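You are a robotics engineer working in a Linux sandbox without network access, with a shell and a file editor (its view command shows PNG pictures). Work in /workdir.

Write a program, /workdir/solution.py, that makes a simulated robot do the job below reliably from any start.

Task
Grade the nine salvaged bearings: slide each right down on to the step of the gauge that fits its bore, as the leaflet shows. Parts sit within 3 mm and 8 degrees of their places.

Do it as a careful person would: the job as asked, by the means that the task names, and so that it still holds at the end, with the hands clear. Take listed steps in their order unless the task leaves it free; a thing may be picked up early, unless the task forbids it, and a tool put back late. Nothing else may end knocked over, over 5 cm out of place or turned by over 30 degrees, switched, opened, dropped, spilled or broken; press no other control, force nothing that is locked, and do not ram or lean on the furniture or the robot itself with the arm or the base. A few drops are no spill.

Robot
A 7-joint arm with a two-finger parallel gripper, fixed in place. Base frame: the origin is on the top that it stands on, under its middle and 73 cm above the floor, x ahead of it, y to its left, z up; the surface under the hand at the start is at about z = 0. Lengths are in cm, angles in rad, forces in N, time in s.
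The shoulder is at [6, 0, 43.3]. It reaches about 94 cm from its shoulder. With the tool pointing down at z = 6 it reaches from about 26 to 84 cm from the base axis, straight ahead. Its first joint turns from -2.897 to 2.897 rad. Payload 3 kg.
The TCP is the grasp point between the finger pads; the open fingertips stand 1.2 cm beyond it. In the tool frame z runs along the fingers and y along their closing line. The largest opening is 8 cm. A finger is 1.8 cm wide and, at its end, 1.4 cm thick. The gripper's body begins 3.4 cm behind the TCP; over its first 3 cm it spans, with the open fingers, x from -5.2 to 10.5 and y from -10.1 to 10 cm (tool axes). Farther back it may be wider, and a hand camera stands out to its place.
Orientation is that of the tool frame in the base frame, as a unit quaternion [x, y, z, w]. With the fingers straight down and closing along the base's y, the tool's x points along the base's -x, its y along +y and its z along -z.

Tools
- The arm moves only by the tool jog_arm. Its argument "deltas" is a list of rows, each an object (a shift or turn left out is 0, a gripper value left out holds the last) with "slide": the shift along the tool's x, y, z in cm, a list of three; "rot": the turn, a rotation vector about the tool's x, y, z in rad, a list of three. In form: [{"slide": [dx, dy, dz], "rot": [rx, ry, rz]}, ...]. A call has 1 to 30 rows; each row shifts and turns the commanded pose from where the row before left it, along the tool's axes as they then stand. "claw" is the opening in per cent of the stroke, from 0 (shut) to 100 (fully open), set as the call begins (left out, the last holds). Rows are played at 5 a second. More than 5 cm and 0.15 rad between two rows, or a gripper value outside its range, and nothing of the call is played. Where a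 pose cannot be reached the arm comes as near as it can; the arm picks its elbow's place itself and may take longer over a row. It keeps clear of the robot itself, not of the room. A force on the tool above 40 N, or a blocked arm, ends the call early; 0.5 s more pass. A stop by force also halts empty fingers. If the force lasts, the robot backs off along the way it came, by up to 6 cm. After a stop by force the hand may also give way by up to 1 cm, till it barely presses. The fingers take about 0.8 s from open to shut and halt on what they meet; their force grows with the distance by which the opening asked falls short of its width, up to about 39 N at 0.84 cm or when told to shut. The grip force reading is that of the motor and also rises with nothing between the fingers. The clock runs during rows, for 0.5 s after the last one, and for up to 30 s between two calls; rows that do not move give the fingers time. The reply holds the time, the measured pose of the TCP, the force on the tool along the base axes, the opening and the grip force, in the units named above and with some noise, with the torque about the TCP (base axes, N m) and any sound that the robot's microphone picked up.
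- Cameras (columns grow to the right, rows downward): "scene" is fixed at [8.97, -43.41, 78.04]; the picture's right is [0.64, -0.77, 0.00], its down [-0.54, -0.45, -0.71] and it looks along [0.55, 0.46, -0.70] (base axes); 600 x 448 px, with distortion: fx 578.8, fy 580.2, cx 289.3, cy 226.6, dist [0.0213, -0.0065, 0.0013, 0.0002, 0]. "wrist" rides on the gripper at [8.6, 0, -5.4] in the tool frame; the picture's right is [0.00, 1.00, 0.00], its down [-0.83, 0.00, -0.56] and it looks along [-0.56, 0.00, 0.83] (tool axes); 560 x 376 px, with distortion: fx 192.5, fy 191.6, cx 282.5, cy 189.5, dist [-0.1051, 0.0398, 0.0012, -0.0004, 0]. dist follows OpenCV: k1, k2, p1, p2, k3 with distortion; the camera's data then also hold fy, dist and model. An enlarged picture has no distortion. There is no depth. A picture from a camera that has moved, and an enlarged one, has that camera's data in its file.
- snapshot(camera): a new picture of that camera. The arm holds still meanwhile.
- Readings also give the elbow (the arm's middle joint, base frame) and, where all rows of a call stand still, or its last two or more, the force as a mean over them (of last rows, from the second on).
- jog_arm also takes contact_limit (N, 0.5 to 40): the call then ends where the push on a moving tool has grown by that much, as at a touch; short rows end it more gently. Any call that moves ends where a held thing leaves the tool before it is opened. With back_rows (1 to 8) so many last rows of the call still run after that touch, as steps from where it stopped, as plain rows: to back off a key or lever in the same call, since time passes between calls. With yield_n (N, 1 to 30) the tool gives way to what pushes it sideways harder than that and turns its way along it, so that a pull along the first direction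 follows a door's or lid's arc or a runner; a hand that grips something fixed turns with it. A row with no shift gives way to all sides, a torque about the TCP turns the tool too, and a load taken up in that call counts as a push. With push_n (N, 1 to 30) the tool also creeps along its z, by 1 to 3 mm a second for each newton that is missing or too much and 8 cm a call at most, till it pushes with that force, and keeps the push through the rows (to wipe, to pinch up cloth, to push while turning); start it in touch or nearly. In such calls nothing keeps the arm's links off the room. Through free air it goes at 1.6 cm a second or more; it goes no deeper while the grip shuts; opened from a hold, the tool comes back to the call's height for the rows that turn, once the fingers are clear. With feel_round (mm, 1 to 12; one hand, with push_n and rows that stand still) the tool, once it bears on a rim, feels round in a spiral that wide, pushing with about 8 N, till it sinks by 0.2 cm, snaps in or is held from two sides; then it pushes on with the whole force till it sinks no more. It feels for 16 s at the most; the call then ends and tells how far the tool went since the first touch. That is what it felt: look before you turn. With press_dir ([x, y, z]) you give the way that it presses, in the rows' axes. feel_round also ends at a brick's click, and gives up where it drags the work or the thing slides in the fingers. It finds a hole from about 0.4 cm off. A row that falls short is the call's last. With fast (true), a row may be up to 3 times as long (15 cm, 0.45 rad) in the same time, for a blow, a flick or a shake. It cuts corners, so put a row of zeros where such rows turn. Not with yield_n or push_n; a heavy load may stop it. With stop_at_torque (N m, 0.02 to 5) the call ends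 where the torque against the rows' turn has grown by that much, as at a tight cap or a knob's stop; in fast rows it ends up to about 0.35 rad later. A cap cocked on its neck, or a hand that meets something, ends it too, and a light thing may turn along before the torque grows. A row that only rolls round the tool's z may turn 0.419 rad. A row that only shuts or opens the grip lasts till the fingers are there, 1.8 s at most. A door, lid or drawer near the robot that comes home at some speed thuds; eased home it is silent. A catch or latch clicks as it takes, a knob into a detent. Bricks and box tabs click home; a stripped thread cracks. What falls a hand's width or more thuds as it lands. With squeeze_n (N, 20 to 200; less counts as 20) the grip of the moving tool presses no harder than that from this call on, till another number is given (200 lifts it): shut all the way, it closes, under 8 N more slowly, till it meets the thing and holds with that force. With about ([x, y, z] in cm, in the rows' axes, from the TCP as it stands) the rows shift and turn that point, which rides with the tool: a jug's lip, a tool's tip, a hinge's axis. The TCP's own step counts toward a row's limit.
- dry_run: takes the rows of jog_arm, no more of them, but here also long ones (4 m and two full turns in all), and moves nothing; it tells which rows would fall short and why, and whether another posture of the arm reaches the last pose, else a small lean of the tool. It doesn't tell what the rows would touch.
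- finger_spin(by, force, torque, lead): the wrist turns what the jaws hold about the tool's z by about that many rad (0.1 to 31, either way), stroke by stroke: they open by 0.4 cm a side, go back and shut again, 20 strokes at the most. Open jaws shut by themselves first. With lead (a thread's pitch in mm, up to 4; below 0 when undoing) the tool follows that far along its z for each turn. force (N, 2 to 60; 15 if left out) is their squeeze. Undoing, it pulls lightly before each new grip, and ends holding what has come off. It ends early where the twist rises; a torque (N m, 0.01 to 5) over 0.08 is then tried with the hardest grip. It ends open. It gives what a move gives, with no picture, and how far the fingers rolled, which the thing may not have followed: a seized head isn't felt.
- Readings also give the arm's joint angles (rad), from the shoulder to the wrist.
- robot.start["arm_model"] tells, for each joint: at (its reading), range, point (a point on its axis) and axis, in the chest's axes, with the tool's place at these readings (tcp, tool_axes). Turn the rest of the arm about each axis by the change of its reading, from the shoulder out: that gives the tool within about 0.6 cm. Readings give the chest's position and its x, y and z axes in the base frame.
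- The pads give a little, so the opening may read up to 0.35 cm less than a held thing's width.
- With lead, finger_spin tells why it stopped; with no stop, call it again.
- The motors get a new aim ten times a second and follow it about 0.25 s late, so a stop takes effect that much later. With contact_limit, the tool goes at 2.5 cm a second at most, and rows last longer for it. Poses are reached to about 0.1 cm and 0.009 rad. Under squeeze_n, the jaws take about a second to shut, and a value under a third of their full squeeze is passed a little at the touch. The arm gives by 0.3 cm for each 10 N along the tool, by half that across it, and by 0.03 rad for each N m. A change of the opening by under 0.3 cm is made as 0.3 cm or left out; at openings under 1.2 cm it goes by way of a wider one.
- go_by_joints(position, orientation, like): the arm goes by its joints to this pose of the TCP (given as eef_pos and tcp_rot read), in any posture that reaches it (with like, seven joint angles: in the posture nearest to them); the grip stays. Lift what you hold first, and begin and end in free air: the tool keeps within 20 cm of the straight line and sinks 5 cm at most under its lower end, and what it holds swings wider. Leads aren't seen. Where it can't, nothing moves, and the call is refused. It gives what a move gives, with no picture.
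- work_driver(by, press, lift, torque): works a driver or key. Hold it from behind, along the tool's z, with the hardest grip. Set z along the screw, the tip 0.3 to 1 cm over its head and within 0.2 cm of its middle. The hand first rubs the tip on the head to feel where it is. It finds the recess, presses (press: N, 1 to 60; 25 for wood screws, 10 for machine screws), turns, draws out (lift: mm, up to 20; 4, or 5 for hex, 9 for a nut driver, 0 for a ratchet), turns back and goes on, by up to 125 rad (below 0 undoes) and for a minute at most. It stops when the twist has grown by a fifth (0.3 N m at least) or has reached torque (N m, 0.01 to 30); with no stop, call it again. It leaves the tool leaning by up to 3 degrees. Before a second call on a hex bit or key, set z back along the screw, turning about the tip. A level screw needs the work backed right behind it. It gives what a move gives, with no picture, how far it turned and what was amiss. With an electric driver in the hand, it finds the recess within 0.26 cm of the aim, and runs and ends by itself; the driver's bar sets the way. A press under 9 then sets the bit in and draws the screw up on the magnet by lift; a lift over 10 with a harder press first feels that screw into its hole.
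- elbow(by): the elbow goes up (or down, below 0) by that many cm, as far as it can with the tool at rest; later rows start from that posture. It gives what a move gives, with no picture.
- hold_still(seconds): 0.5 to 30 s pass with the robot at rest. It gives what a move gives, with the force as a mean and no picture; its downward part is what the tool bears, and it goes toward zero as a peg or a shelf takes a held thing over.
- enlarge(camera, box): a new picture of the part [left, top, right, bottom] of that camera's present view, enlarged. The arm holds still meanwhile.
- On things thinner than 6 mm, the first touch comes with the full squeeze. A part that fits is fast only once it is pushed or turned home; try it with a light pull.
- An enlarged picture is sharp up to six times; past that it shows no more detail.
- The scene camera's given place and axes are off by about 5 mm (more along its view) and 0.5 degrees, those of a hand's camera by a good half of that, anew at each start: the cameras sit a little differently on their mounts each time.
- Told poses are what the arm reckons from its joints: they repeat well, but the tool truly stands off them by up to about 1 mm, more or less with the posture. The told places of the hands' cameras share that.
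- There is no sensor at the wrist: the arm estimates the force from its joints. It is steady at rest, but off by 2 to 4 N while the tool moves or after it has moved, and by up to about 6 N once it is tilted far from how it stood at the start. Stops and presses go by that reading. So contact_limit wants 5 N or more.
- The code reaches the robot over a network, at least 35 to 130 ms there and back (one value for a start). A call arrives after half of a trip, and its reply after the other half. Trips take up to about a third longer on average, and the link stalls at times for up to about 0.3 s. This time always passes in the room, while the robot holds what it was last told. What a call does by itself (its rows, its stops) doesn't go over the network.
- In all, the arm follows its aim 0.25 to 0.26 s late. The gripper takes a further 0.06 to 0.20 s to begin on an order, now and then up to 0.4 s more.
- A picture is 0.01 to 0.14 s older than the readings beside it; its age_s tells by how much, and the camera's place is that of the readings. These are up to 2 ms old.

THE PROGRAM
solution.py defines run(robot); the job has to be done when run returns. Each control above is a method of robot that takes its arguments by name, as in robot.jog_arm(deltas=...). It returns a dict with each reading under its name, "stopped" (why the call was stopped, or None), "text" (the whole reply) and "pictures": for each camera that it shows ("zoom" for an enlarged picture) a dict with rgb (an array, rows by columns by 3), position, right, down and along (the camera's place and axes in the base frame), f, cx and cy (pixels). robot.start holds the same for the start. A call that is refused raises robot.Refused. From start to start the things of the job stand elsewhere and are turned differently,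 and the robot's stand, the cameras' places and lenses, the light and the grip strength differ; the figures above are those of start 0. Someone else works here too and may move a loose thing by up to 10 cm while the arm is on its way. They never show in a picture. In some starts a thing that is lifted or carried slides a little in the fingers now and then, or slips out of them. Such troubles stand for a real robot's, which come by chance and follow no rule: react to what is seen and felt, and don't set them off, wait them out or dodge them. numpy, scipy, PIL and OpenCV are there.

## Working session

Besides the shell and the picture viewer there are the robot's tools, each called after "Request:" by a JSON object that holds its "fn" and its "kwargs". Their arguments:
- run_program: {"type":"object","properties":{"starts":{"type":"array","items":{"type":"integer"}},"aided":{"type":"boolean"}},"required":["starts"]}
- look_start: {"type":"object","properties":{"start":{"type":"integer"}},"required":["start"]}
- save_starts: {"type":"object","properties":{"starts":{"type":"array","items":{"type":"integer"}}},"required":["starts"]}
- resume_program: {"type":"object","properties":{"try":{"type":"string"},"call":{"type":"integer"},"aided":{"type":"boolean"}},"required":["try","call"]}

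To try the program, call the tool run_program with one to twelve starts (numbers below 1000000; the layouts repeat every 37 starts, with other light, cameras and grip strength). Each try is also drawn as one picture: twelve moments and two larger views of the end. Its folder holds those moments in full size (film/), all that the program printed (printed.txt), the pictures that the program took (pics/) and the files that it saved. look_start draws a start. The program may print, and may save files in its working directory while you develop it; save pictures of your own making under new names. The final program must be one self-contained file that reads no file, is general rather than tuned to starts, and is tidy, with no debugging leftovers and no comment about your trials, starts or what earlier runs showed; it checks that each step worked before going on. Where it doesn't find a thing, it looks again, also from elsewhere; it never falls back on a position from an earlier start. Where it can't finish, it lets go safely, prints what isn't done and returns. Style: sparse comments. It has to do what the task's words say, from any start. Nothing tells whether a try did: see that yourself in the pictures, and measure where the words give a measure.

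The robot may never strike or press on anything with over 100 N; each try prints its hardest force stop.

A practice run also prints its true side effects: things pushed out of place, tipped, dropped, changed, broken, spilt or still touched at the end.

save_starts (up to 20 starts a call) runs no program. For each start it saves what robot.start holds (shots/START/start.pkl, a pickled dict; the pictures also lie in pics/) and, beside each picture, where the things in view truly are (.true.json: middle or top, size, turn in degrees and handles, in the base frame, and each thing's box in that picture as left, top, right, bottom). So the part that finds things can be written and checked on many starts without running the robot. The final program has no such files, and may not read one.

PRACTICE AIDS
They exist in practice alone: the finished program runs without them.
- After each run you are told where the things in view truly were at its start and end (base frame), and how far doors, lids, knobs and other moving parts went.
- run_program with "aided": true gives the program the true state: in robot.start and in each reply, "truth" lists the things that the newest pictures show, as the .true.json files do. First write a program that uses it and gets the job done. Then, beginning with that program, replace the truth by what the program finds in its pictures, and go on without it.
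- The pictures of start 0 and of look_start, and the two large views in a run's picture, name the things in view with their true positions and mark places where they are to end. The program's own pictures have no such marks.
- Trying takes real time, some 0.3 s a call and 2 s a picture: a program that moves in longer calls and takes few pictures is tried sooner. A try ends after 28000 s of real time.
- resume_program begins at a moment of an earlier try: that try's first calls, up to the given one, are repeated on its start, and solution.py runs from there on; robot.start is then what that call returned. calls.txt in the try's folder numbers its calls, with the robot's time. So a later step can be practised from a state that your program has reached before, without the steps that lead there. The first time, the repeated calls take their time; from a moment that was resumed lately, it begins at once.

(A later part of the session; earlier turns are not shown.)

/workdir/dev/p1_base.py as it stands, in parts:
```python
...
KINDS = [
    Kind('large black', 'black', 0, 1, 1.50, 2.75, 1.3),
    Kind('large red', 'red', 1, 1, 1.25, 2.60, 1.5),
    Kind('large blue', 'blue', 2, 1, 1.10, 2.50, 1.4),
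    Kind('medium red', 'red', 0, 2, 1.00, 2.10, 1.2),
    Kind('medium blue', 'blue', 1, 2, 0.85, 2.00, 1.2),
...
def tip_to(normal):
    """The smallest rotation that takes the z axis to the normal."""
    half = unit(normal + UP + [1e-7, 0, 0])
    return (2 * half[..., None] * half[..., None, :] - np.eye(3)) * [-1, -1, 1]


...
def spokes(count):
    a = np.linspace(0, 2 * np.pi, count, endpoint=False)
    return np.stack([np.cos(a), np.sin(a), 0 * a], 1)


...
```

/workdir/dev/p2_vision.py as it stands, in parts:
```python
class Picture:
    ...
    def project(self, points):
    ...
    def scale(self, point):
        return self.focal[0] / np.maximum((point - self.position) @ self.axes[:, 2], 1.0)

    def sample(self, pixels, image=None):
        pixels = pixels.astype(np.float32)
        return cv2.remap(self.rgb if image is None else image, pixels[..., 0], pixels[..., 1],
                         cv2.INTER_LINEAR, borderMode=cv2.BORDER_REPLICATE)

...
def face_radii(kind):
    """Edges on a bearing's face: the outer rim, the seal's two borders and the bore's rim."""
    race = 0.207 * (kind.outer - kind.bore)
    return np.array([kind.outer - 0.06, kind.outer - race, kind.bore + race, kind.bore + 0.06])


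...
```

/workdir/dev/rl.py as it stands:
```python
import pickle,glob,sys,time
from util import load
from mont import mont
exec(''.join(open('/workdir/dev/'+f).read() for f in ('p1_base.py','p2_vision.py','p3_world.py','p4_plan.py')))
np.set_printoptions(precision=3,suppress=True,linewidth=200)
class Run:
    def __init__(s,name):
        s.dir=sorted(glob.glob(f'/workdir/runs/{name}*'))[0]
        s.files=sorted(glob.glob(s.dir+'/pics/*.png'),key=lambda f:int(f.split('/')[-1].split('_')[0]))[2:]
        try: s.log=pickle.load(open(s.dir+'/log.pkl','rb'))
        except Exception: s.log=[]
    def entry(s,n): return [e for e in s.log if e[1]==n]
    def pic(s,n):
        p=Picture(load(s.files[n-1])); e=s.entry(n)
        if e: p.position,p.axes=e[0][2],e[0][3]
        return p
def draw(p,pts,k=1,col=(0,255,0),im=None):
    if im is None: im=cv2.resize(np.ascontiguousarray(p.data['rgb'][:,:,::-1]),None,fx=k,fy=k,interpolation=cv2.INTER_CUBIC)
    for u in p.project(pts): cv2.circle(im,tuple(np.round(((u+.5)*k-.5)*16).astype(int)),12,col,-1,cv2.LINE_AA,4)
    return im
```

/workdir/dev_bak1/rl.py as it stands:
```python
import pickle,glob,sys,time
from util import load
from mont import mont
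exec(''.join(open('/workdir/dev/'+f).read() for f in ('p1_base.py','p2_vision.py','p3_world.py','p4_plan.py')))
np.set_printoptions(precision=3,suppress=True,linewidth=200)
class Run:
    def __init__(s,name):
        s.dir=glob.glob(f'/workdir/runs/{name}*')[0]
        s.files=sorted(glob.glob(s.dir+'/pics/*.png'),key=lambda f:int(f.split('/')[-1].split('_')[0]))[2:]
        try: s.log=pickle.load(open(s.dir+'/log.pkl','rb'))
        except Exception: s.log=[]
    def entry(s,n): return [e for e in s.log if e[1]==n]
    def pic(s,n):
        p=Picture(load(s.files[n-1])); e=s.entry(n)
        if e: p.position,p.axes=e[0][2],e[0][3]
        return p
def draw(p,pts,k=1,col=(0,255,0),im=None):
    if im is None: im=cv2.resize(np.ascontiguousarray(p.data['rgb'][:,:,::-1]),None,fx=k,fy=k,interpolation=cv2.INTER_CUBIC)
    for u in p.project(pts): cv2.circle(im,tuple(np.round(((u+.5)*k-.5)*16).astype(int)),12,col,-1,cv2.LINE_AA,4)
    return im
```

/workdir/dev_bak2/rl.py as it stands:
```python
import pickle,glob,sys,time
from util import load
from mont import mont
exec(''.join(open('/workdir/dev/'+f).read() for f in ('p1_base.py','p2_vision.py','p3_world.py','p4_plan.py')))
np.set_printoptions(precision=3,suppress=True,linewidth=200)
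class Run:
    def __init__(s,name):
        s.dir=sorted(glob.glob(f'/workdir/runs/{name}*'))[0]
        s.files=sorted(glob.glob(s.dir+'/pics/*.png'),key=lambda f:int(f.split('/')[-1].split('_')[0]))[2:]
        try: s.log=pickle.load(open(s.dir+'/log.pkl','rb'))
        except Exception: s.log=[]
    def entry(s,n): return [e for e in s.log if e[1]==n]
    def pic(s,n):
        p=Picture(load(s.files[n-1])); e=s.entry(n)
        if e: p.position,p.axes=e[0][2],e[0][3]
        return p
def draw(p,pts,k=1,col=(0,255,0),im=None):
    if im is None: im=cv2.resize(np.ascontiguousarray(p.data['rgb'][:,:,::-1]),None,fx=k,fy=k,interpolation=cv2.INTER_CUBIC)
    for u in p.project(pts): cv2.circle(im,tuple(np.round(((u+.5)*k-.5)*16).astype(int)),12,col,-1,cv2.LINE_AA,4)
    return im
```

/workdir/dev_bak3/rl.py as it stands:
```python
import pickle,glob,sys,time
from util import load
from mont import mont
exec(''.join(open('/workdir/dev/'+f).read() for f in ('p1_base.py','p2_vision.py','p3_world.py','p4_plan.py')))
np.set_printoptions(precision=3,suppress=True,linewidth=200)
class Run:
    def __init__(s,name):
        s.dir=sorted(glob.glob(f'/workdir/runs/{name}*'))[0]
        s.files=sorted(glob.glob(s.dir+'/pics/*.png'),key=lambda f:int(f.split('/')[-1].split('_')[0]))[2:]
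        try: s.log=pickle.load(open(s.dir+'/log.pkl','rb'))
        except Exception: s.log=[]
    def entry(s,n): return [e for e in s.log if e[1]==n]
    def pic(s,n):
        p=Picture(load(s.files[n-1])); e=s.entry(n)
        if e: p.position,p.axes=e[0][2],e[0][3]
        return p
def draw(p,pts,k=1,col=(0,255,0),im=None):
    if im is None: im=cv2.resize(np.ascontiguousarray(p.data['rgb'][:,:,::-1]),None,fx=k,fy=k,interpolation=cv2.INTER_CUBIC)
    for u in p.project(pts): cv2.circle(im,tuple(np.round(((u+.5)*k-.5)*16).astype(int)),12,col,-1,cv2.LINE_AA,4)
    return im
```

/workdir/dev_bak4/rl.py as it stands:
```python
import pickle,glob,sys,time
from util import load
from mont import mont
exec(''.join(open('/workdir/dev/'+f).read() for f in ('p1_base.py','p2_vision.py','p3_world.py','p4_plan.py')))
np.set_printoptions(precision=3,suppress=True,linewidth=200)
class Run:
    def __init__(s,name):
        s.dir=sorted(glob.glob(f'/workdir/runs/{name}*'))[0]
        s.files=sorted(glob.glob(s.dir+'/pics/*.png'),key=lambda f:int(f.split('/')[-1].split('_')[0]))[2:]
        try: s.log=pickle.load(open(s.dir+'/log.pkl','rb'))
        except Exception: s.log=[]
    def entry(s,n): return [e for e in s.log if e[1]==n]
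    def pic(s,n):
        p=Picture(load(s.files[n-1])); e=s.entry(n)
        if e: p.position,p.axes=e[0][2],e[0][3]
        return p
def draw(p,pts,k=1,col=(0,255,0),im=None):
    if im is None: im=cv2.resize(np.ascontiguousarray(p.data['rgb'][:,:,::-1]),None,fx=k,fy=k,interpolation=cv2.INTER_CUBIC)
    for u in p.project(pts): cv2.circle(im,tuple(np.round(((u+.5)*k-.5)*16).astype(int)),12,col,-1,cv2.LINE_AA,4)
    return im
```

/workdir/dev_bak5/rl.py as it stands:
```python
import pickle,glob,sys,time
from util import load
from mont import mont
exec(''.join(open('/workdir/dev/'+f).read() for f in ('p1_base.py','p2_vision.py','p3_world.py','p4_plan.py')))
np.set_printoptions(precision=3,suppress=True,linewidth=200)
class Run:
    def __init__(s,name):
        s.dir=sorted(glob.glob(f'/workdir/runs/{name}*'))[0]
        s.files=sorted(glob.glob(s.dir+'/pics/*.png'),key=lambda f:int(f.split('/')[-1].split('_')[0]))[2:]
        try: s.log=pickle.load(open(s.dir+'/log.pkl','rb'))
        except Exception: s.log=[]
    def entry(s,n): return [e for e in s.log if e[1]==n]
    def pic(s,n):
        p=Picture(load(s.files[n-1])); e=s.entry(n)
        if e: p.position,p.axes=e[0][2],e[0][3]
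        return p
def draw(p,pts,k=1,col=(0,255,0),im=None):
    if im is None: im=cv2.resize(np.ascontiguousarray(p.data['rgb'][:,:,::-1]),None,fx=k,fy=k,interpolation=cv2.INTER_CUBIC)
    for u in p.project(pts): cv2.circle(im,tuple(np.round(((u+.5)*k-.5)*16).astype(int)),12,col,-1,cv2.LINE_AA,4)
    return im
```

```bash
cd /workdir/dev; ls ../runs/026_start113/pics/*.png | head -40 | xargs -n1 basename | tr '\n' ' '; python3 - <<'E'
import cv2,glob,numpy as np
f=sorted(glob.glob('/workdir/runs/026_start113/pics/*.png'),key=lambda f:int(f.split('/')[-1].split('_')[0]))
ims=[]
for x in f[2:3]+f[11:22]:
    im=cv2.imread(x); cv2.putText(im,x.split('/')[-1],(5,20),0,0.6,(255,255,0),2); ims.append(cv2.resize(im,(560,376)))
cv2.imwrite('/tmp/v.png',np.vstack([np.hstack(ims[i:i+3]) for i in range(0,12,3)]))
E
```

```text
000_scene.png 000_wrist.png 005_wrist.png 006_zoom.png 010_wrist.png 013_zoom.png 014_zoom.png 018_zoom.png 019_zoom.png 025_zoom.png 026_zoom.png 030_zoom.png 031_zoom.png 035_zoom.png 039_zoom.png 043_zoom.png 047_zoom.png 051_zoom.png 055_zoom.png 059_zoom.png 063_zoom.png 067_zoom.png 071_zoom.png 076_zoom.png 081_zoom.png 085_zoom.png 089_zoom.png 093_zoom.png 094_zoom.png 098_zoom.png 1002_zoom.png 1006_zoom.png 1007_zoom.png 1010_zoom.png 1014_zoom.png 1018_zoom.png 101_zoom.png 1021_zoom.png 1024_zoom.png 1027_zoom.png 
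```

View /tmp/v.png

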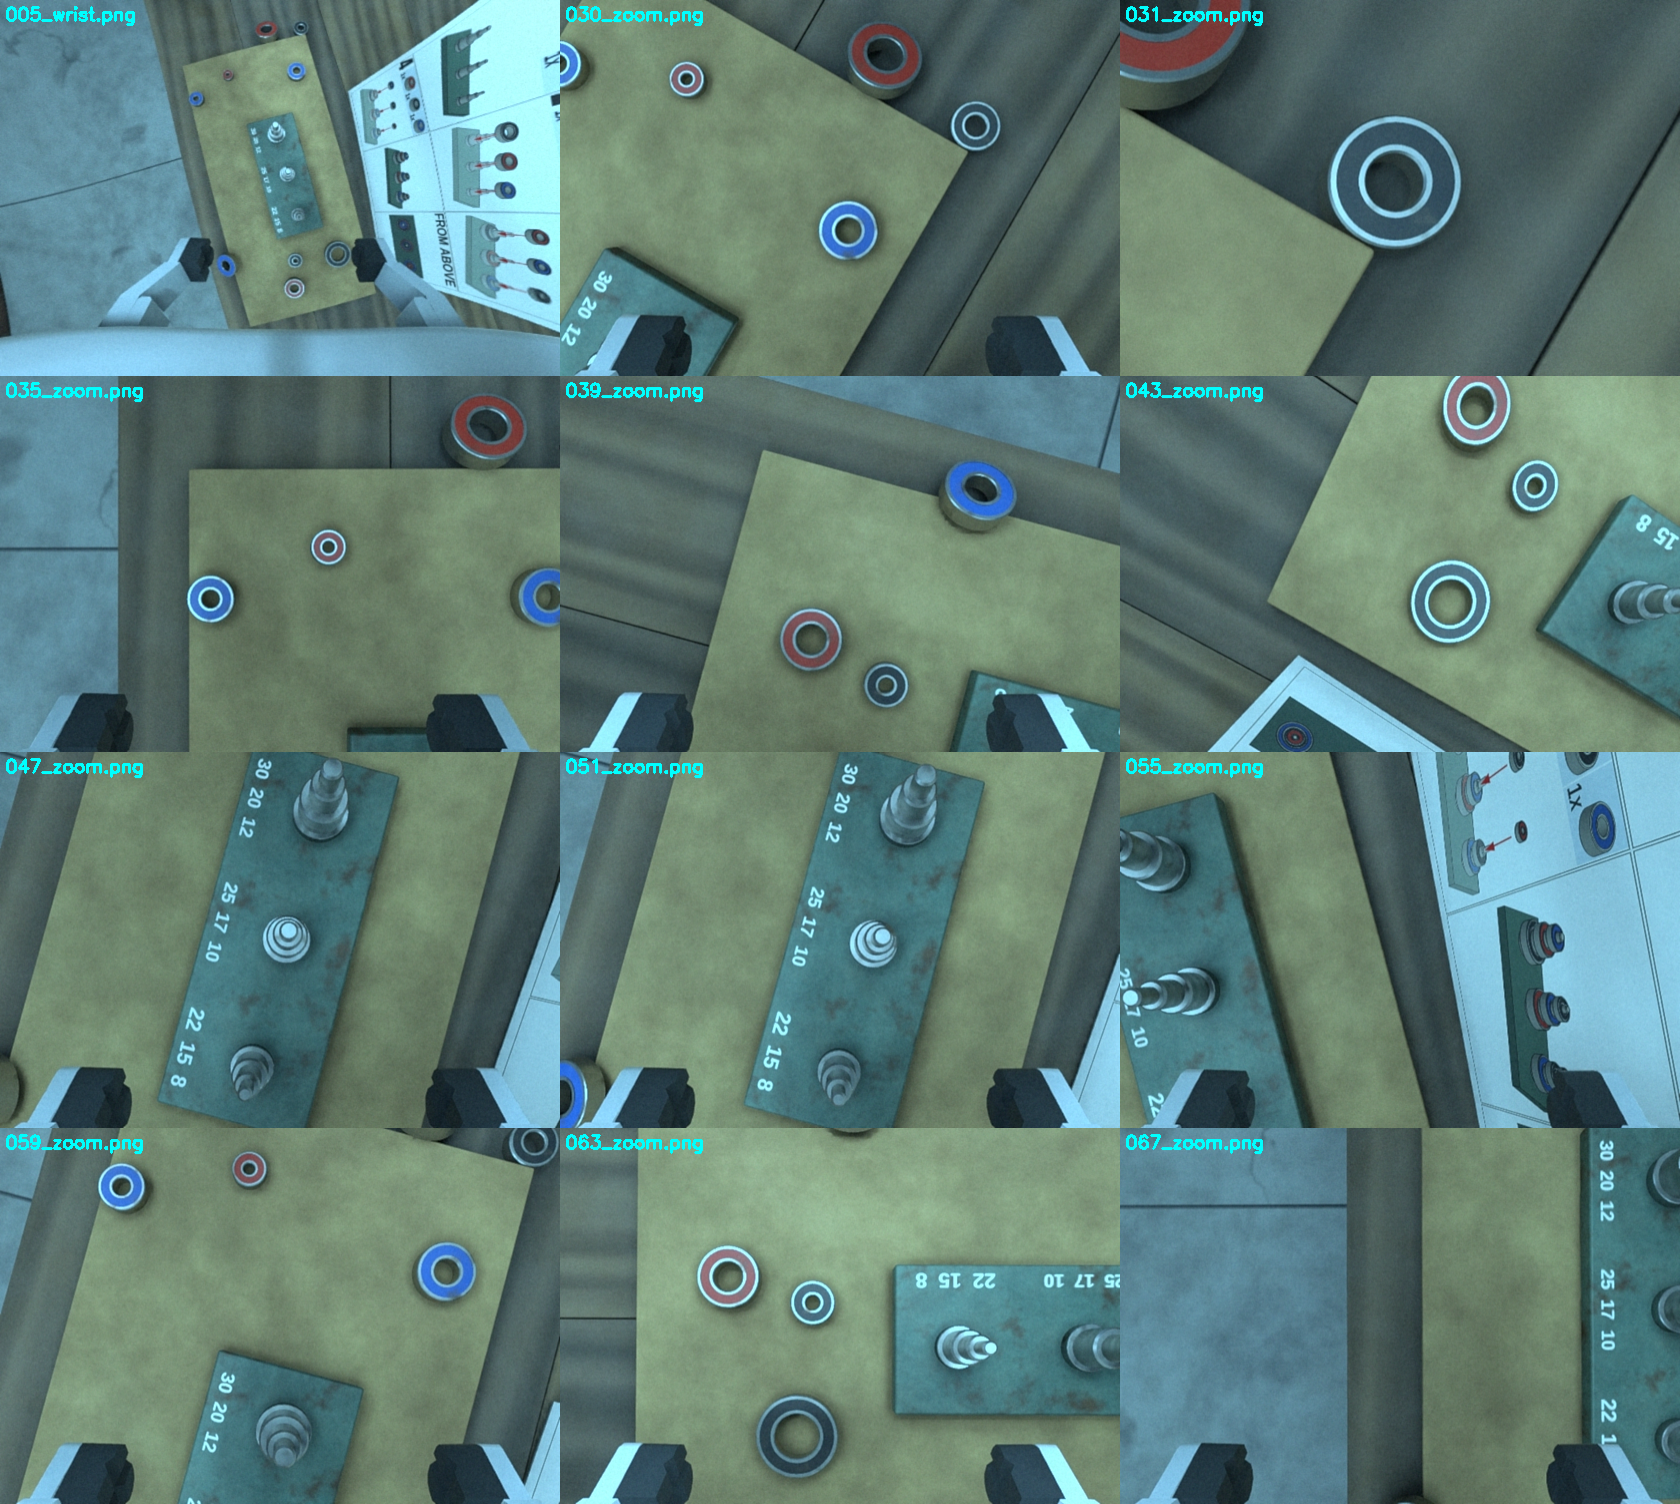

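Request:
{"fn": "save_starts", "kwargs": {"starts": [1000,1001,1002,1003,1004,1005,1006,1007,1008,1009,1010,1011,1012,1013,1014,1015,1016,1017,1018,1019]}}

```text
shots/1000: start.pkl, pics/000_scene.true.json, pics/000_wrist.true.json
shots/1001: start.pkl, pics/000_scene.true.json, pics/000_wrist.true.json
shots/1002: start.pkl, pics/000_scene.true.json, pics/000_wrist.true.json
shots/1003: start.pkl, pics/000_scene.true.json, pics/000_wrist.true.json
shots/1004: start.pkl, pics/000_scene.true.json, pics/000_wrist.true.json
shots/1005: start.pkl, pics/000_scene.true.json, pics/000_wrist.true.json
shots/1006: start.pkl, pics/000_scene.true.json, pics/000_wrist.true.json
shots/1007: start.pkl, pics/000_scene.true.json, pics/000_wrist.true.json
shots/1008: start.pkl, pics/000_scene.true.json, pics/000_wrist.true.json
shots/1009: start.pkl, pics/000_scene.true.json, pics/000_wrist.true.json
shots/1010: start.pkl, pics/000_scene.true.json, pics/000_wrist.true.json
shots/1011: start.pkl, pics/000_scene.true.json, pics/000_wrist.true.json
shots/1012: start.pkl, pics/000_scene.true.json, pics/000_wrist.true.json
shots/1013: start.pkl, pics/000_scene.true.json, pics/000_wrist.true.json
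shots/1014: start.pkl, pics/000_scene.true.json, pics/000_wrist.true.json
shots/1015: start.pkl, pics/000_scene.true.json, pics/000_wrist.true.json
shots/1016: start.pkl, pics/000_scene.true.json, pics/000_wrist.true.json
shots/1017: start.pkl, pics/000_scene.true.json, pics/000_wrist.true.json
shots/1018: start.pkl, pics/000_scene.true.json, pics/000_wrist.true.json
shots/1019: start.pkl, pics/000_scene.true.json, pics/000_wrist.true.json
```

```bash
cd /workdir/dev; cat > t_cast.py <<'E'
import cv2,glob,numpy as np,re
rows={}
for f in glob.glob('/workdir/runs/*/pics/000_wrist.png')+glob.glob('/workdir/shots/*/pics/000_wrist.png'):
    m=re.search(r'(?:start|shots/)(\d+)',f)
    if not m: continue
    im=cv2.imread(f)[:,:,::-1].astype(np.float32)
    if im.shape[0]!=376: continue
    b=im[355:374,60:500].reshape(-1,3); c=np.median(b,0)
    g=im[355:374,60:500,1]; noise=np.std(g-cv2.GaussianBlur(g,(0,0),1.5))
    col=cv2.blur(im[315:360,100:460,1],(9,1)); d=np.abs(np.diff(col,axis=0)); sharp=np.median(d.max(0)/np.maximum(d.sum(0),1))
    rows[int(m[1])]=(c[1],np.log(c[0]/c[1]),np.log(c[2]/c[1]),noise,np.median(im[:300,:,1]),sharp)
A=np.array(list(rows.values())); S=np.array(list(rows))
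print(len(S))
for i,n in enumerate(['G','r-g','b-g','noise','median','sharp']):
    o=A[:,i].argsort(); print(n,'pct',np.percentile(A[:,i],[5,25,50,75,95]).round(2),'low',[(int(S[j]),round(float(A[j,i]),2)) for j in o[:6]],'high',[(int(S[j]),round(float(A[j,i]),2)) for j in o[-6:]])
E
python3 t_cast.py
```

```text
108
G pct [ 78.    92.75 104.   118.25 140.3 ] low [(49, 72.0), (73, 74.0), (38, 77.0), (62, 78.0), (1012, 78.0), (28, 78.0)] high [(120, 141.0), (1017, 142.0), (122, 145.0), (114, 147.0), (54, 148.0), (1016, 176.0)]
r-g pct [0.16 0.19 0.22 0.25 0.29] low [(113, -0.32), (122, 0.09), (101, 0.13), (114, 0.15), (15, 0.15), (18, 0.16)] high [(1009, 0.29), (108, 0.3), (123, 0.31), (1005, 0.31), (38, 0.31), (1012, 0.32)]
b-g pct [-0.27 -0.23 -0.21 -0.18 -0.14] low [(21, -0.3), (62, -0.3), (1012, -0.3), (1009, -0.28), (44, -0.27), (108, -0.27)] high [(16, -0.14), (101, -0.12), (117, -0.11), (27, -0.1), (122, -0.1), (113, 0.09)]
noise pct [0.68 0.84 1.34 2.   5.98] low [(38, 0.59), (1006, 0.63), (111, 0.65), (16, 0.67), (3, 0.67), (1017, 0.68)] high [(21, 6.05), (62, 6.38), (41, 6.57), (73, 7.81), (28, 7.94), (1009, 9.0)]
median pct [ 88.   103.   114.5  127.   150.55] low [(17, 81.0), (2, 82.0), (1006, 82.0), (39, 83.0), (1005, 85.0), (22, 88.0)] high [(1001, 153.0), (122, 153.0), (1016, 154.0), (50, 164.0), (114, 165.0), (41, 173.0)]
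sharp pct [0.13 0.2  0.25 0.28 0.34] low [(28, 0.09), (18, 0.1), (63, 0.11), (62, 0.12), (1008, 0.12), (48, 0.12)] high [(1, 0.34), (60, 0.35), (54, 0.37), (3, 0.39), (38, 0.39), (34, 0.46)]
```

Request:
{"fn": "save_starts", "kwargs": {"starts": [113,2001,2002,2003,2004,2005,2006,2007,2008,2009,2010,2011,2012,2013,2014,2015,2016,2017,2018,2019]}}

```text
shots/113: start.pkl, pics/000_scene.true.json, pics/000_wrist.true.json
shots/2001: start.pkl, pics/000_scene.true.json, pics/000_wrist.true.json
shots/2002: start.pkl, pics/000_scene.true.json, pics/000_wrist.true.json
shots/2003: start.pkl, pics/000_scene.true.json, pics/000_wrist.true.json
shots/2004: start.pkl, pics/000_scene.true.json, pics/000_wrist.true.json
shots/2005: start.pkl, pics/000_scene.true.json, pics/000_wrist.true.json
shots/2006: start.pkl, pics/000_scene.true.json, pics/000_wrist.true.json
shots/2007: start.pkl, pics/000_scene.true.json, pics/000_wrist.true.json
shots/2008: start.pkl, pics/000_scene.true.json, pics/000_wrist.true.json
shots/2009: start.pkl, pics/000_scene.true.json, pics/000_wrist.true.json
shots/2010: start.pkl, pics/000_scene.true.json, pics/000_wrist.true.json
shots/2011: start.pkl, pics/000_scene.true.json, pics/000_wrist.true.json
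shots/2012: start.pkl, pics/000_scene.true.json, pics/000_wrist.true.json
shots/2013: start.pkl, pics/000_scene.true.json, pics/000_wrist.true.json
shots/2014: start.pkl, pics/000_scene.true.json, pics/000_wrist.true.json
shots/2015: start.pkl, pics/000_scene.true.json, pics/000_wrist.true.json
shots/2016: start.pkl, pics/000_scene.true.json, pics/000_wrist.true.json
shots/2017: start.pkl, pics/000_scene.true.json, pics/000_wrist.true.json
shots/2018: start.pkl, pics/000_scene.true.json, pics/000_wrist.true.json
shots/2019: start.pkl, pics/000_scene.true.json, pics/000_wrist.true.json
```

Request:
{"fn": "save_starts", "kwargs": {"starts": [2020,2021,2022,2023,2024,2025,2026,2027,2028,2029,2030,2031,2032,2033,2034,2035,2036,2037,2038,2039]}}

```text
shots/2020: start.pkl, pics/000_scene.true.json, pics/000_wrist.true.json
shots/2021: start.pkl, pics/000_scene.true.json, pics/000_wrist.true.json
shots/2022: start.pkl, pics/000_scene.true.json, pics/000_wrist.true.json
shots/2023: start.pkl, pics/000_scene.true.json, pics/000_wrist.true.json
shots/2024: start.pkl, pics/000_scene.true.json, pics/000_wrist.true.json
shots/2025: start.pkl, pics/000_scene.true.json, pics/000_wrist.true.json
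shots/2026: start.pkl, pics/000_scene.true.json, pics/000_wrist.true.json
start 2027: the simulator could not run this start; take another
shots/2028: start.pkl, pics/000_scene.true.json, pics/000_wrist.true.json
shots/2029: start.pkl, pics/000_scene.true.json, pics/000_wrist.true.json
shots/2030: start.pkl, pics/000_scene.true.json, pics/000_wrist.true.json
shots/2031: start.pkl, pics/000_scene.true.json, pics/000_wrist.true.json
shots/2032: start.pkl, pics/000_scene.true.json, pics/000_wrist.true.json
shots/2033: start.pkl, pics/000_scene.true.json, pics/000_wrist.true.json
shots/2034: start.pkl, pics/000_scene.true.json, pics/000_wrist.true.json
shots/2035: start.pkl, pics/000_scene.true.json, pics/000_wrist.true.json
shots/2036: start.pkl, pics/000_scene.true.json, pics/000_wrist.true.json
shots/2037: start.pkl, pics/000_scene.true.json, pics/000_wrist.true.json
shots/2038: start.pkl, pics/000_scene.true.json, pics/000_wrist.true.json
shots/2039: start.pkl, pics/000_scene.true.json, pics/000_wrist.true.json
```

Request:
{"fn": "save_starts", "kwargs": {"starts": [2040,2041,2042,2043,2044,2045,2046,2047,2048,2049,2050,2051,2052,2053,2054,2055,2056,2057,2058,2059]}}

```text
shots/2040: start.pkl, pics/000_scene.true.json, pics/000_wrist.true.json
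shots/2041: start.pkl, pics/000_scene.true.json, pics/000_wrist.true.json
shots/2042: start.pkl, pics/000_scene.true.json, pics/000_wrist.true.json
shots/2043: start.pkl, pics/000_scene.true.json, pics/000_wrist.true.json
shots/2044: start.pkl, pics/000_scene.true.json, pics/000_wrist.true.json
shots/2045: start.pkl, pics/000_scene.true.json, pics/000_wrist.true.json
shots/2046: start.pkl, pics/000_scene.true.json, pics/000_wrist.true.json
shots/2047: start.pkl, pics/000_scene.true.json, pics/000_wrist.true.json
shots/2048: start.pkl, pics/000_scene.true.json, pics/000_wrist.true.json
shots/2049: start.pkl, pics/000_scene.true.json, pics/000_wrist.true.json
shots/2050: start.pkl, pics/000_scene.true.json, pics/000_wrist.true.json
shots/2051: start.pkl, pics/000_scene.true.json, pics/000_wrist.true.json
shots/2052: start.pkl, pics/000_scene.true.json, pics/000_wrist.true.json
shots/2053: start.pkl, pics/000_scene.true.json, pics/000_wrist.true.json
shots/2054: start.pkl, pics/000_scene.true.json, pics/000_wrist.true.json
shots/2055: start.pkl, pics/000_scene.true.json, pics/000_wrist.true.json
shots/2056: start.pkl, pics/000_scene.true.json, pics/000_wrist.true.json
shots/2057: start.pkl, pics/000_scene.true.json, pics/000_wrist.true.json
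shots/2058: start.pkl, pics/000_scene.true.json, pics/000_wrist.true.json
shots/2059: start.pkl, pics/000_scene.true.json, pics/000_wrist.true.json
```

Request:
{"fn": "save_starts", "kwargs": {"starts": [2060,2061,2062,2063,2064,2065,2066,2067,2068,2069,2070,2071,2072,2073,2074,2075,2076,2077,2078,2079]}}

```text
shots/2060: start.pkl, pics/000_scene.true.json, pics/000_wrist.true.json
shots/2061: start.pkl, pics/000_scene.true.json, pics/000_wrist.true.json
shots/2062: start.pkl, pics/000_scene.true.json, pics/000_wrist.true.json
shots/2063: start.pkl, pics/000_scene.true.json, pics/000_wrist.true.json
shots/2064: start.pkl, pics/000_scene.true.json, pics/000_wrist.true.json
shots/2065: start.pkl, pics/000_scene.true.json, pics/000_wrist.true.json
shots/2066: start.pkl, pics/000_scene.true.json, pics/000_wrist.true.json
shots/2067: start.pkl, pics/000_scene.true.json, pics/000_wrist.true.json
shots/2068: start.pkl, pics/000_scene.true.json, pics/000_wrist.true.json
shots/2069: start.pkl, pics/000_scene.true.json, pics/000_wrist.true.json
shots/2070: start.pkl, pics/000_scene.true.json, pics/000_wrist.true.json
shots/2071: start.pkl, pics/000_scene.true.json, pics/000_wrist.true.json
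shots/2072: start.pkl, pics/000_scene.true.json, pics/000_wrist.true.json
shots/2073: start.pkl, pics/000_scene.true.json, pics/000_wrist.true.json
shots/2074: start.pkl, pics/000_scene.true.json, pics/000_wrist.true.json
shots/2075: start.pkl, pics/000_scene.true.json, pics/000_wrist.true.json
shots/2076: start.pkl, pics/000_scene.true.json, pics/000_wrist.true.json
shots/2077: start.pkl, pics/000_scene.true.json, pics/000_wrist.true.json
shots/2078: start.pkl, pics/000_scene.true.json, pics/000_wrist.true.json
shots/2079: start.pkl, pics/000_scene.true.json, pics/000_wrist.true.json
```

Request:
{"fn": "save_starts", "kwargs": {"starts": [2080,2081,2082,2083,2084,2085,2086,2087,2088,2089,2090,2091,2092,2093,2094,2095,2096,2097,2098,2099]}}

```text
shots/2080: start.pkl, pics/000_scene.true.json, pics/000_wrist.true.json
shots/2081: start.pkl, pics/000_scene.true.json, pics/000_wrist.true.json
shots/2082: start.pkl, pics/000_scene.true.json, pics/000_wrist.true.json
shots/2083: start.pkl, pics/000_scene.true.json, pics/000_wrist.true.json
shots/2084: start.pkl, pics/000_scene.true.json, pics/000_wrist.true.json
shots/2085: start.pkl, pics/000_scene.true.json, pics/000_wrist.true.json
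shots/2086: start.pkl, pics/000_scene.true.json, pics/000_wrist.true.json
shots/2087: start.pkl, pics/000_scene.true.json, pics/000_wrist.true.json
shots/2088: start.pkl, pics/000_scene.true.json, pics/000_wrist.true.json
shots/2089: start.pkl, pics/000_scene.true.json, pics/000_wrist.true.json
shots/2090: start.pkl, pics/000_scene.true.json, pics/000_wrist.true.json
shots/2091: start.pkl, pics/000_scene.true.json, pics/000_wrist.true.json
shots/2092: start.pkl, pics/000_scene.true.json, pics/000_wrist.true.json
shots/2093: start.pkl, pics/000_scene.true.json, pics/000_wrist.true.json
shots/2094: start.pkl, pics/000_scene.true.json, pics/000_wrist.true.json
shots/2095: start.pkl, pics/000_scene.true.json, pics/000_wrist.true.json
shots/2096: start.pkl, pics/000_scene.true.json, pics/000_wrist.true.json
shots/2097: start.pkl, pics/000_scene.true.json, pics/000_wrist.true.json
shots/2098: start.pkl, pics/000_scene.true.json, pics/000_wrist.true.json
shots/2099: start.pkl, pics/000_scene.true.json, pics/000_wrist.true.json
```

Request:
{"fn": "save_starts", "kwargs": {"starts": [2100,2101,2102,2103,2104,2105,2106,2107,2108,2109,2110,2111,2112,2113,2114,2115,2116,2117,2118,2119]}}

```text
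shots/2100: start.pkl, pics/000_scene.true.json, pics/000_wrist.true.json
shots/2101: start.pkl, pics/000_scene.true.json, pics/000_wrist.true.json
shots/2102: start.pkl, pics/000_scene.true.json, pics/000_wrist.true.json
shots/2103: start.pkl, pics/000_scene.true.json, pics/000_wrist.true.json
shots/2104: start.pkl, pics/000_scene.true.json, pics/000_wrist.true.json
shots/2105: start.pkl, pics/000_scene.true.json, pics/000_wrist.true.json
shots/2106: start.pkl, pics/000_scene.true.json, pics/000_wrist.true.json
shots/2107: start.pkl, pics/000_scene.true.json, pics/000_wrist.true.json
shots/2108: start.pkl, pics/000_scene.true.json, pics/000_wrist.true.json
shots/2109: start.pkl, pics/000_scene.true.json, pics/000_wrist.true.json
shots/2110: start.pkl, pics/000_scene.true.json, pics/000_wrist.true.json
shots/2111: start.pkl, pics/000_scene.true.json, pics/000_wrist.true.json
shots/2112: start.pkl, pics/000_scene.true.json, pics/000_wrist.true.json
shots/2113: start.pkl, pics/000_scene.true.json, pics/000_wrist.true.json
shots/2114: start.pkl, pics/000_scene.true.json, pics/000_wrist.true.json
shots/2115: start.pkl, pics/000_scene.true.json, pics/000_wrist.true.json
shots/2116: start.pkl, pics/000_scene.true.json, pics/000_wrist.true.json
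shots/2117: start.pkl, pics/000_scene.true.json, pics/000_wrist.true.json
shots/2118: start.pkl, pics/000_scene.true.json, pics/000_wrist.true.json
shots/2119: start.pkl, pics/000_scene.true.json, pics/000_wrist.true.json
```

Request:
{"fn": "save_starts", "kwargs": {"starts": [2120,2121,2122,2123,2124,2125,2126,2127,2128,2129,2130,2131,2132,2133,2134,2135,2136,2137,2138,2139]}}

```text
shots/2120: start.pkl, pics/000_scene.true.json, pics/000_wrist.true.json
shots/2121: start.pkl, pics/000_scene.true.json, pics/000_wrist.true.json
shots/2122: start.pkl, pics/000_scene.true.json, pics/000_wrist.true.json
shots/2123: start.pkl, pics/000_scene.true.json, pics/000_wrist.true.json
shots/2124: start.pkl, pics/000_scene.true.json, pics/000_wrist.true.json
shots/2125: start.pkl, pics/000_scene.true.json, pics/000_wrist.true.json
shots/2126: start.pkl, pics/000_scene.true.json, pics/000_wrist.true.json
shots/2127: start.pkl, pics/000_scene.true.json, pics/000_wrist.true.json
shots/2128: start.pkl, pics/000_scene.true.json, pics/000_wrist.true.json
shots/2129: start.pkl, pics/000_scene.true.json, pics/000_wrist.true.json
shots/2130: start.pkl, pics/000_scene.true.json, pics/000_wrist.true.json
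shots/2131: start.pkl, pics/000_scene.true.json, pics/000_wrist.true.json
shots/2132: start.pkl, pics/000_scene.true.json, pics/000_wrist.true.json
shots/2133: start.pkl, pics/000_scene.true.json, pics/000_wrist.true.json
shots/2134: start.pkl, pics/000_scene.true.json, pics/000_wrist.true.json
shots/2135: start.pkl, pics/000_scene.true.json, pics/000_wrist.true.json
shots/2136: start.pkl, pics/000_scene.true.json, pics/000_wrist.true.json
shots/2137: start.pkl, pics/000_scene.true.json, pics/000_wrist.true.json
shots/2138: start.pkl, pics/000_scene.true.json, pics/000_wrist.true.json
shots/2139: start.pkl, pics/000_scene.true.json, pics/000_wrist.true.json
```

Request:
{"fn": "save_starts", "kwargs": {"starts": [2140,2141,2142,2143,2144,2145,2146,2147,2148,2149,2150,2151,2152,2153,2154,2155,2156,2157,2158,2159]}}

```text
shots/2140: start.pkl, pics/000_scene.true.json, pics/000_wrist.true.json
shots/2141: start.pkl, pics/000_scene.true.json, pics/000_wrist.true.json
shots/2142: start.pkl, pics/000_scene.true.json, pics/000_wrist.true.json
shots/2143: start.pkl, pics/000_scene.true.json, pics/000_wrist.true.json
shots/2144: start.pkl, pics/000_scene.true.json, pics/000_wrist.true.json
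shots/2145: start.pkl, pics/000_scene.true.json, pics/000_wrist.true.json
shots/2146: start.pkl, pics/000_scene.true.json, pics/000_wrist.true.json
shots/2147: start.pkl, pics/000_scene.true.json, pics/000_wrist.true.json
shots/2148: start.pkl, pics/000_scene.true.json, pics/000_wrist.true.json
shots/2149: start.pkl, pics/000_scene.true.json, pics/000_wrist.true.json
shots/2150: start.pkl, pics/000_scene.true.json, pics/000_wrist.true.json
shots/2151: start.pkl, pics/000_scene.true.json, pics/000_wrist.true.json
shots/2152: start.pkl, pics/000_scene.true.json, pics/000_wrist.true.json
shots/2153: start.pkl, pics/000_scene.true.json, pics/000_wrist.true.json
shots/2154: start.pkl, pics/000_scene.true.json, pics/000_wrist.true.json
shots/2155: start.pkl, pics/000_scene.true.json, pics/000_wrist.true.json
shots/2156: start.pkl, pics/000_scene.true.json, pics/000_wrist.true.json
shots/2157: start.pkl, pics/000_scene.true.json, pics/000_wrist.true.json
shots/2158: start.pkl, pics/000_scene.true.json, pics/000_wrist.true.json
shots/2159: start.pkl, pics/000_scene.true.json, pics/000_wrist.true.json
```

Request:
{"fn": "save_starts", "kwargs": {"starts": [2160,2161,2162,2163,2164,2165,2166,2167,2168,2169,2170,2171,2172,2173,2174,2175,2176,2177,2178,2179]}}

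```text
shots/2160: start.pkl, pics/000_scene.true.json, pics/000_wrist.true.json
shots/2161: start.pkl, pics/000_scene.true.json, pics/000_wrist.true.json
shots/2162: start.pkl, pics/000_scene.true.json, pics/000_wrist.true.json
shots/2163: start.pkl, pics/000_scene.true.json, pics/000_wrist.true.json
shots/2164: start.pkl, pics/000_scene.true.json, pics/000_wrist.true.json
shots/2165: start.pkl, pics/000_scene.true.json, pics/000_wrist.true.json
shots/2166: start.pkl, pics/000_scene.true.json, pics/000_wrist.true.json
shots/2167: start.pkl, pics/000_scene.true.json, pics/000_wrist.true.json
shots/2168: start.pkl, pics/000_scene.true.json, pics/000_wrist.true.json
shots/2169: start.pkl, pics/000_scene.true.json, pics/000_wrist.true.json
shots/2170: start.pkl, pics/000_scene.true.json, pics/000_wrist.true.json
shots/2171: start.pkl, pics/000_scene.true.json, pics/000_wrist.true.json
shots/2172: start.pkl, pics/000_scene.true.json, pics/000_wrist.true.json
shots/2173: start.pkl, pics/000_scene.true.json, pics/000_wrist.true.json
shots/2174: start.pkl, pics/000_scene.true.json, pics/000_wrist.true.json
shots/2175: start.pkl, pics/000_scene.true.json, pics/000_wrist.true.json
shots/2176: start.pkl, pics/000_scene.true.json, pics/000_wrist.true.json
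shots/2177: start.pkl, pics/000_scene.true.json, pics/000_wrist.true.json
shots/2178: start.pkl, pics/000_scene.true.json, pics/000_wrist.true.json
shots/2179: start.pkl, pics/000_scene.true.json, pics/000_wrist.true.json
```

Request:
{"fn": "save_starts", "kwargs": {"starts": [2180,2181,2182,2183,2184,2185,2186,2187,2188,2189,2190,2191,2192,2193,2194,2195,2196,2197,2198,2199]}}

```text
shots/2180: start.pkl, pics/000_scene.true.json, pics/000_wrist.true.json
shots/2181: start.pkl, pics/000_scene.true.json, pics/000_wrist.true.json
shots/2182: start.pkl, pics/000_scene.true.json, pics/000_wrist.true.json
shots/2183: start.pkl, pics/000_scene.true.json, pics/000_wrist.true.json
shots/2184: start.pkl, pics/000_scene.true.json, pics/000_wrist.true.json
shots/2185: start.pkl, pics/000_scene.true.json, pics/000_wrist.true.json
shots/2186: start.pkl, pics/000_scene.true.json, pics/000_wrist.true.json
shots/2187: start.pkl, pics/000_scene.true.json, pics/000_wrist.true.json
shots/2188: start.pkl, pics/000_scene.true.json, pics/000_wrist.true.json
shots/2189: start.pkl, pics/000_scene.true.json, pics/000_wrist.true.json
shots/2190: start.pkl, pics/000_scene.true.json, pics/000_wrist.true.json
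shots/2191: start.pkl, pics/000_scene.true.json, pics/000_wrist.true.json
shots/2192: start.pkl, pics/000_scene.true.json, pics/000_wrist.true.json
shots/2193: start.pkl, pics/000_scene.true.json, pics/000_wrist.true.json
shots/2194: start.pkl, pics/000_scene.true.json, pics/000_wrist.true.json
shots/2195: start.pkl, pics/000_scene.true.json, pics/000_wrist.true.json
shots/2196: start.pkl, pics/000_scene.true.json, pics/000_wrist.true.json
shots/2197: start.pkl, pics/000_scene.true.json, pics/000_wrist.true.json
shots/2198: start.pkl, pics/000_scene.true.json, pics/000_wrist.true.json
shots/2199: start.pkl, pics/000_scene.true.json, pics/000_wrist.true.json
```

```bash
cd /workdir/dev; python3 t_cast.py
```

```text
306
G pct [ 78.  93. 103. 117. 142.] low [(2100, 64.0), (2055, 65.0), (2125, 65.0), (2008, 72.0), (2167, 72.0), (2180, 72.0)] high [(2042, 155.0), (2014, 160.0), (2155, 161.0), (2015, 163.0), (2186, 170.0), (1016, 176.0)]
r-g pct [0.15 0.19 0.22 0.25 0.29] low [(113, -0.32), (2153, 0.0), (2014, 0.08), (2194, 0.08), (122, 0.09), (2046, 0.12)] high [(2060, 0.3), (123, 0.31), (1005, 0.31), (2156, 0.31), (38, 0.31), (1012, 0.32)]
b-g pct [-0.27 -0.23 -0.2  -0.18 -0.13] low [(2119, -0.32), (2161, -0.31), (21, -0.3), (1012, -0.3), (62, -0.3), (2006, -0.28)] high [(27, -0.1), (2051, -0.1), (2014, -0.1), (122, -0.1), (2153, -0.05), (113, 0.09)]
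noise pct [0.67 0.94 1.44 2.04 6.92] low [(38, 0.59), (2052, 0.6), (2076, 0.6), (2114, 0.63), (1006, 0.63), (2018, 0.63)] high [(73, 7.81), (28, 7.94), (2119, 8.41), (2180, 8.61), (2144, 8.75), (1009, 9.0)]
median pct [ 89.25 104.   116.   129.   145.75] low [(2079, 74.0), (2023, 80.0), (2021, 80.0), (17, 81.0), (1006, 82.0), (2, 82.0)] high [(2061, 155.0), (50, 164.0), (114, 165.0), (41, 173.0), (2186, 175.0), (2178, 181.0)]
sharp pct [0.12 0.19 0.24 0.29 0.34] low [(2135, 0.09), (28, 0.09), (2119, 0.09), (2106, 0.09), (2144, 0.1), (18, 0.1)] high [(2038, 0.38), (2172, 0.38), (3, 0.39), (38, 0.39), (2071, 0.43), (34, 0.46)]
```

```bash
cd /workdir/dev; python3 - <<'E'
import cv2,numpy as np
ims=[]
for s in (113,2153,2014,2194,1012,2119,2100,2079,2186,2178,1009,2144):
    r=[]
    for c in ('scene','wrist'):
        im=cv2.resize(cv2.imread(f'/workdir/shots/{s}/pics/000_{c}.png'),(280,200)); cv2.putText(im,str(s),(5,20),0,0.6,(255,255,0),2); r.append(im)
    ims.append(np.hstack(r))
cv2.imwrite('/tmp/v.png',np.vstack([np.hstack(ims[i:i+3]) for i in range(0,12,3)]))
E
```

```text
(no output)
```

View /tmp/v.png

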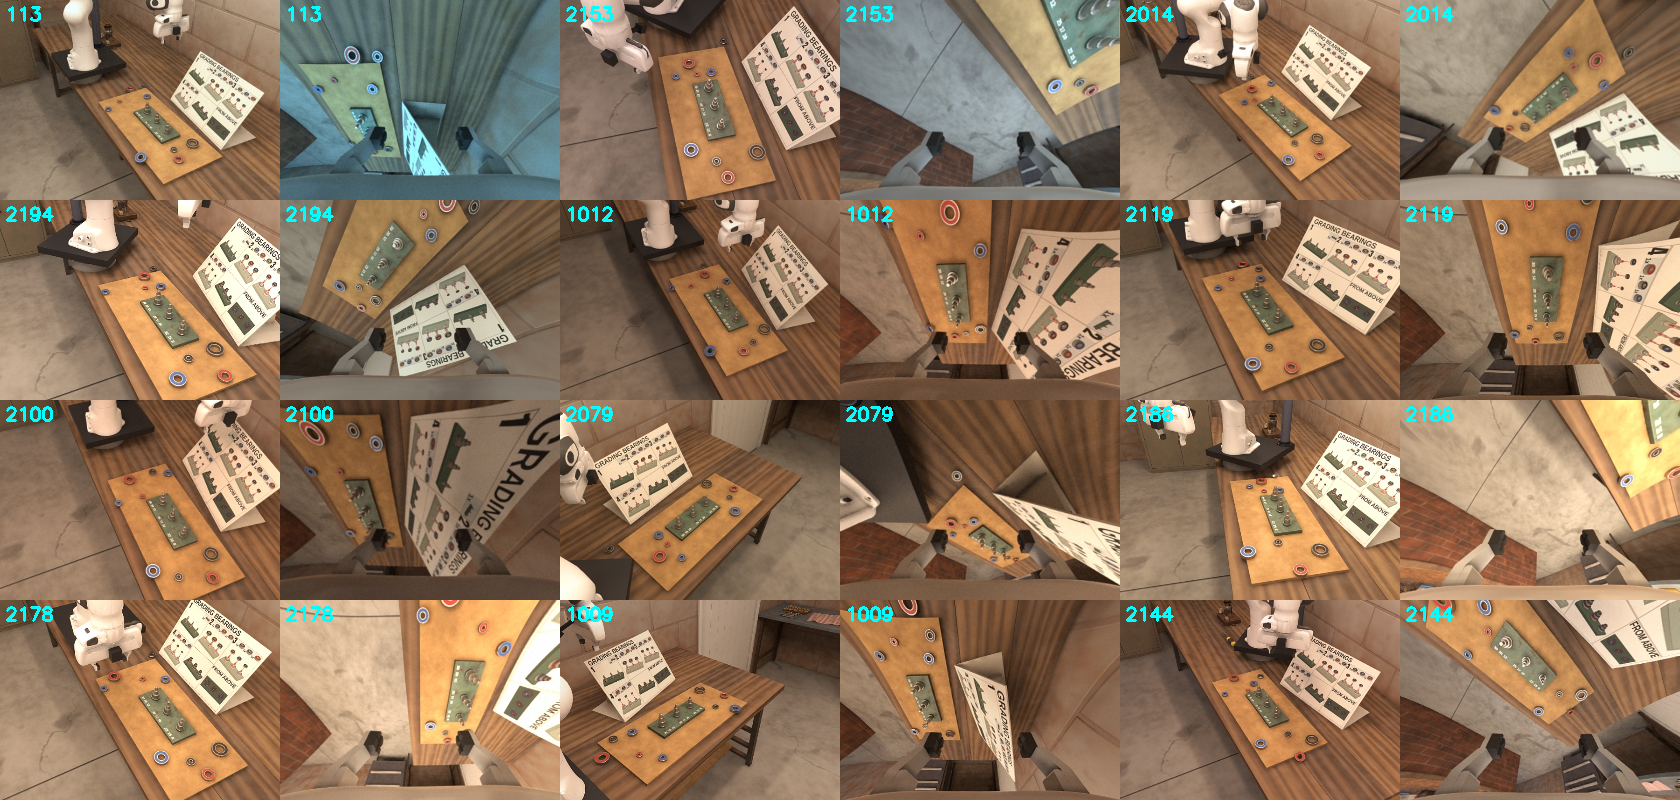

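```bash
cd /workdir/dev; python3 - <<'E'
import cv2,glob,numpy as np
for run in ('026_start113','026_start122','026_start114','026_start123','025_start101'):
  for f in sorted(glob.glob(f'/workdir/runs/{run}/pics/*_wrist.png')):
    im=cv2.imread(f)[:,:,::-1].astype(np.float32); c=np.median(im[355:374,60:500].reshape(-1,3),0)
    print(run,f.split('/')[-1],c,np.log(c[[0,2]]/c[1]).round(2),im.mean((0,1)).round())
E
cat > t_col.py <<'E'
from rl import *
import os
from multiprocessing import Pool
K={k.name:k for k in KINDS}
def feats(p,k,top,normal):
    r=face_radii(k); out=spokes(24)@tip_to(normal).T
    s=np.log(p.sample(p.project(top+np.array([r[1:3].mean(),r[:2].mean(),r[2:].mean()])[:,None,None]*out))+5)
    return s
def one(name):
    R=Run(name); out=[]
    for e in R.log:
        if e[0]!='rings': continue
        T=e[7]; p=None; done=set()
        for nm,top,normal,sc in e[6]:
            t=T.get(nm+' bearing'); k=K[nm]
            if nm in done or sc<0.7 or t is None or np.linalg.norm(top-k.width/2*normal-t['centre'])>0.6: continue
            done.add(nm)
            if p is None: p=R.pic(e[1])
            out.append((name,e[1],k.colour,nm,float(p.scale(top)),feats(p,k,top,normal)))
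    return out
if __name__=='__main__':
    names=[d for d in sorted(os.listdir('/workdir/runs')) if d[:3] in ('017','018','019','020','021','023','024')]
    with Pool(4) as P: res=[x for r in P.map(one,names) for x in r]
    pickle.dump(res,open('/tmp/col.pkl','wb')); print(len(res))
E
timeout 550 python3 t_col.py
```

```text
026_start113 000_wrist.png [ 73. 101. 110.] [-0.32  0.09] [ 88. 116. 117.]
026_start113 005_wrist.png [124. 185. 216.] [-0.4   0.15] [110. 155. 164.]
026_start113 010_wrist.png [129. 192. 227.] [-0.4   0.17] [ 97. 133. 139.]
026_start122 000_wrist.png [158.  145.  131.5] [ 0.09 -0.1 ] [154. 136. 115.]
026_start122 005_wrist.png [189. 183. 170.] [ 0.03 -0.07] [149. 132. 110.]
026_start122 010_wrist.png [205. 194. 179.] [ 0.06 -0.08] [157. 134. 108.]
026_start114 000_wrist.png [170. 147. 122.] [ 0.15 -0.19] [173. 149. 124.]
026_start114 005_wrist.png [255. 254. 247.] [ 0.   -0.03] [199. 177. 149.]
026_start114 010_wrist.png [255. 254. 232.] [ 0.   -0.09] [187. 161. 131.]
026_start123 000_wrist.png [121.  89.  68.] [ 0.31 -0.27] [149. 114.  88.]
026_start123 005_wrist.png [143. 114.  94.] [ 0.23 -0.19] [145. 111.  87.]
026_start123 010_wrist.png [146. 114.  92.] [ 0.25 -0.21] [132.  97.  73.]
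025_start101 000_wrist.png [119. 105.  93.] [ 0.13 -0.12] [117.  98.  77.]
025_start101 005_wrist.png [179. 159. 136.] [ 0.12 -0.16] [131. 109.  85.]
025_start101 010_wrist.png [173. 154. 133.] [ 0.12 -0.15] [127. 101.  76.]
3467
```

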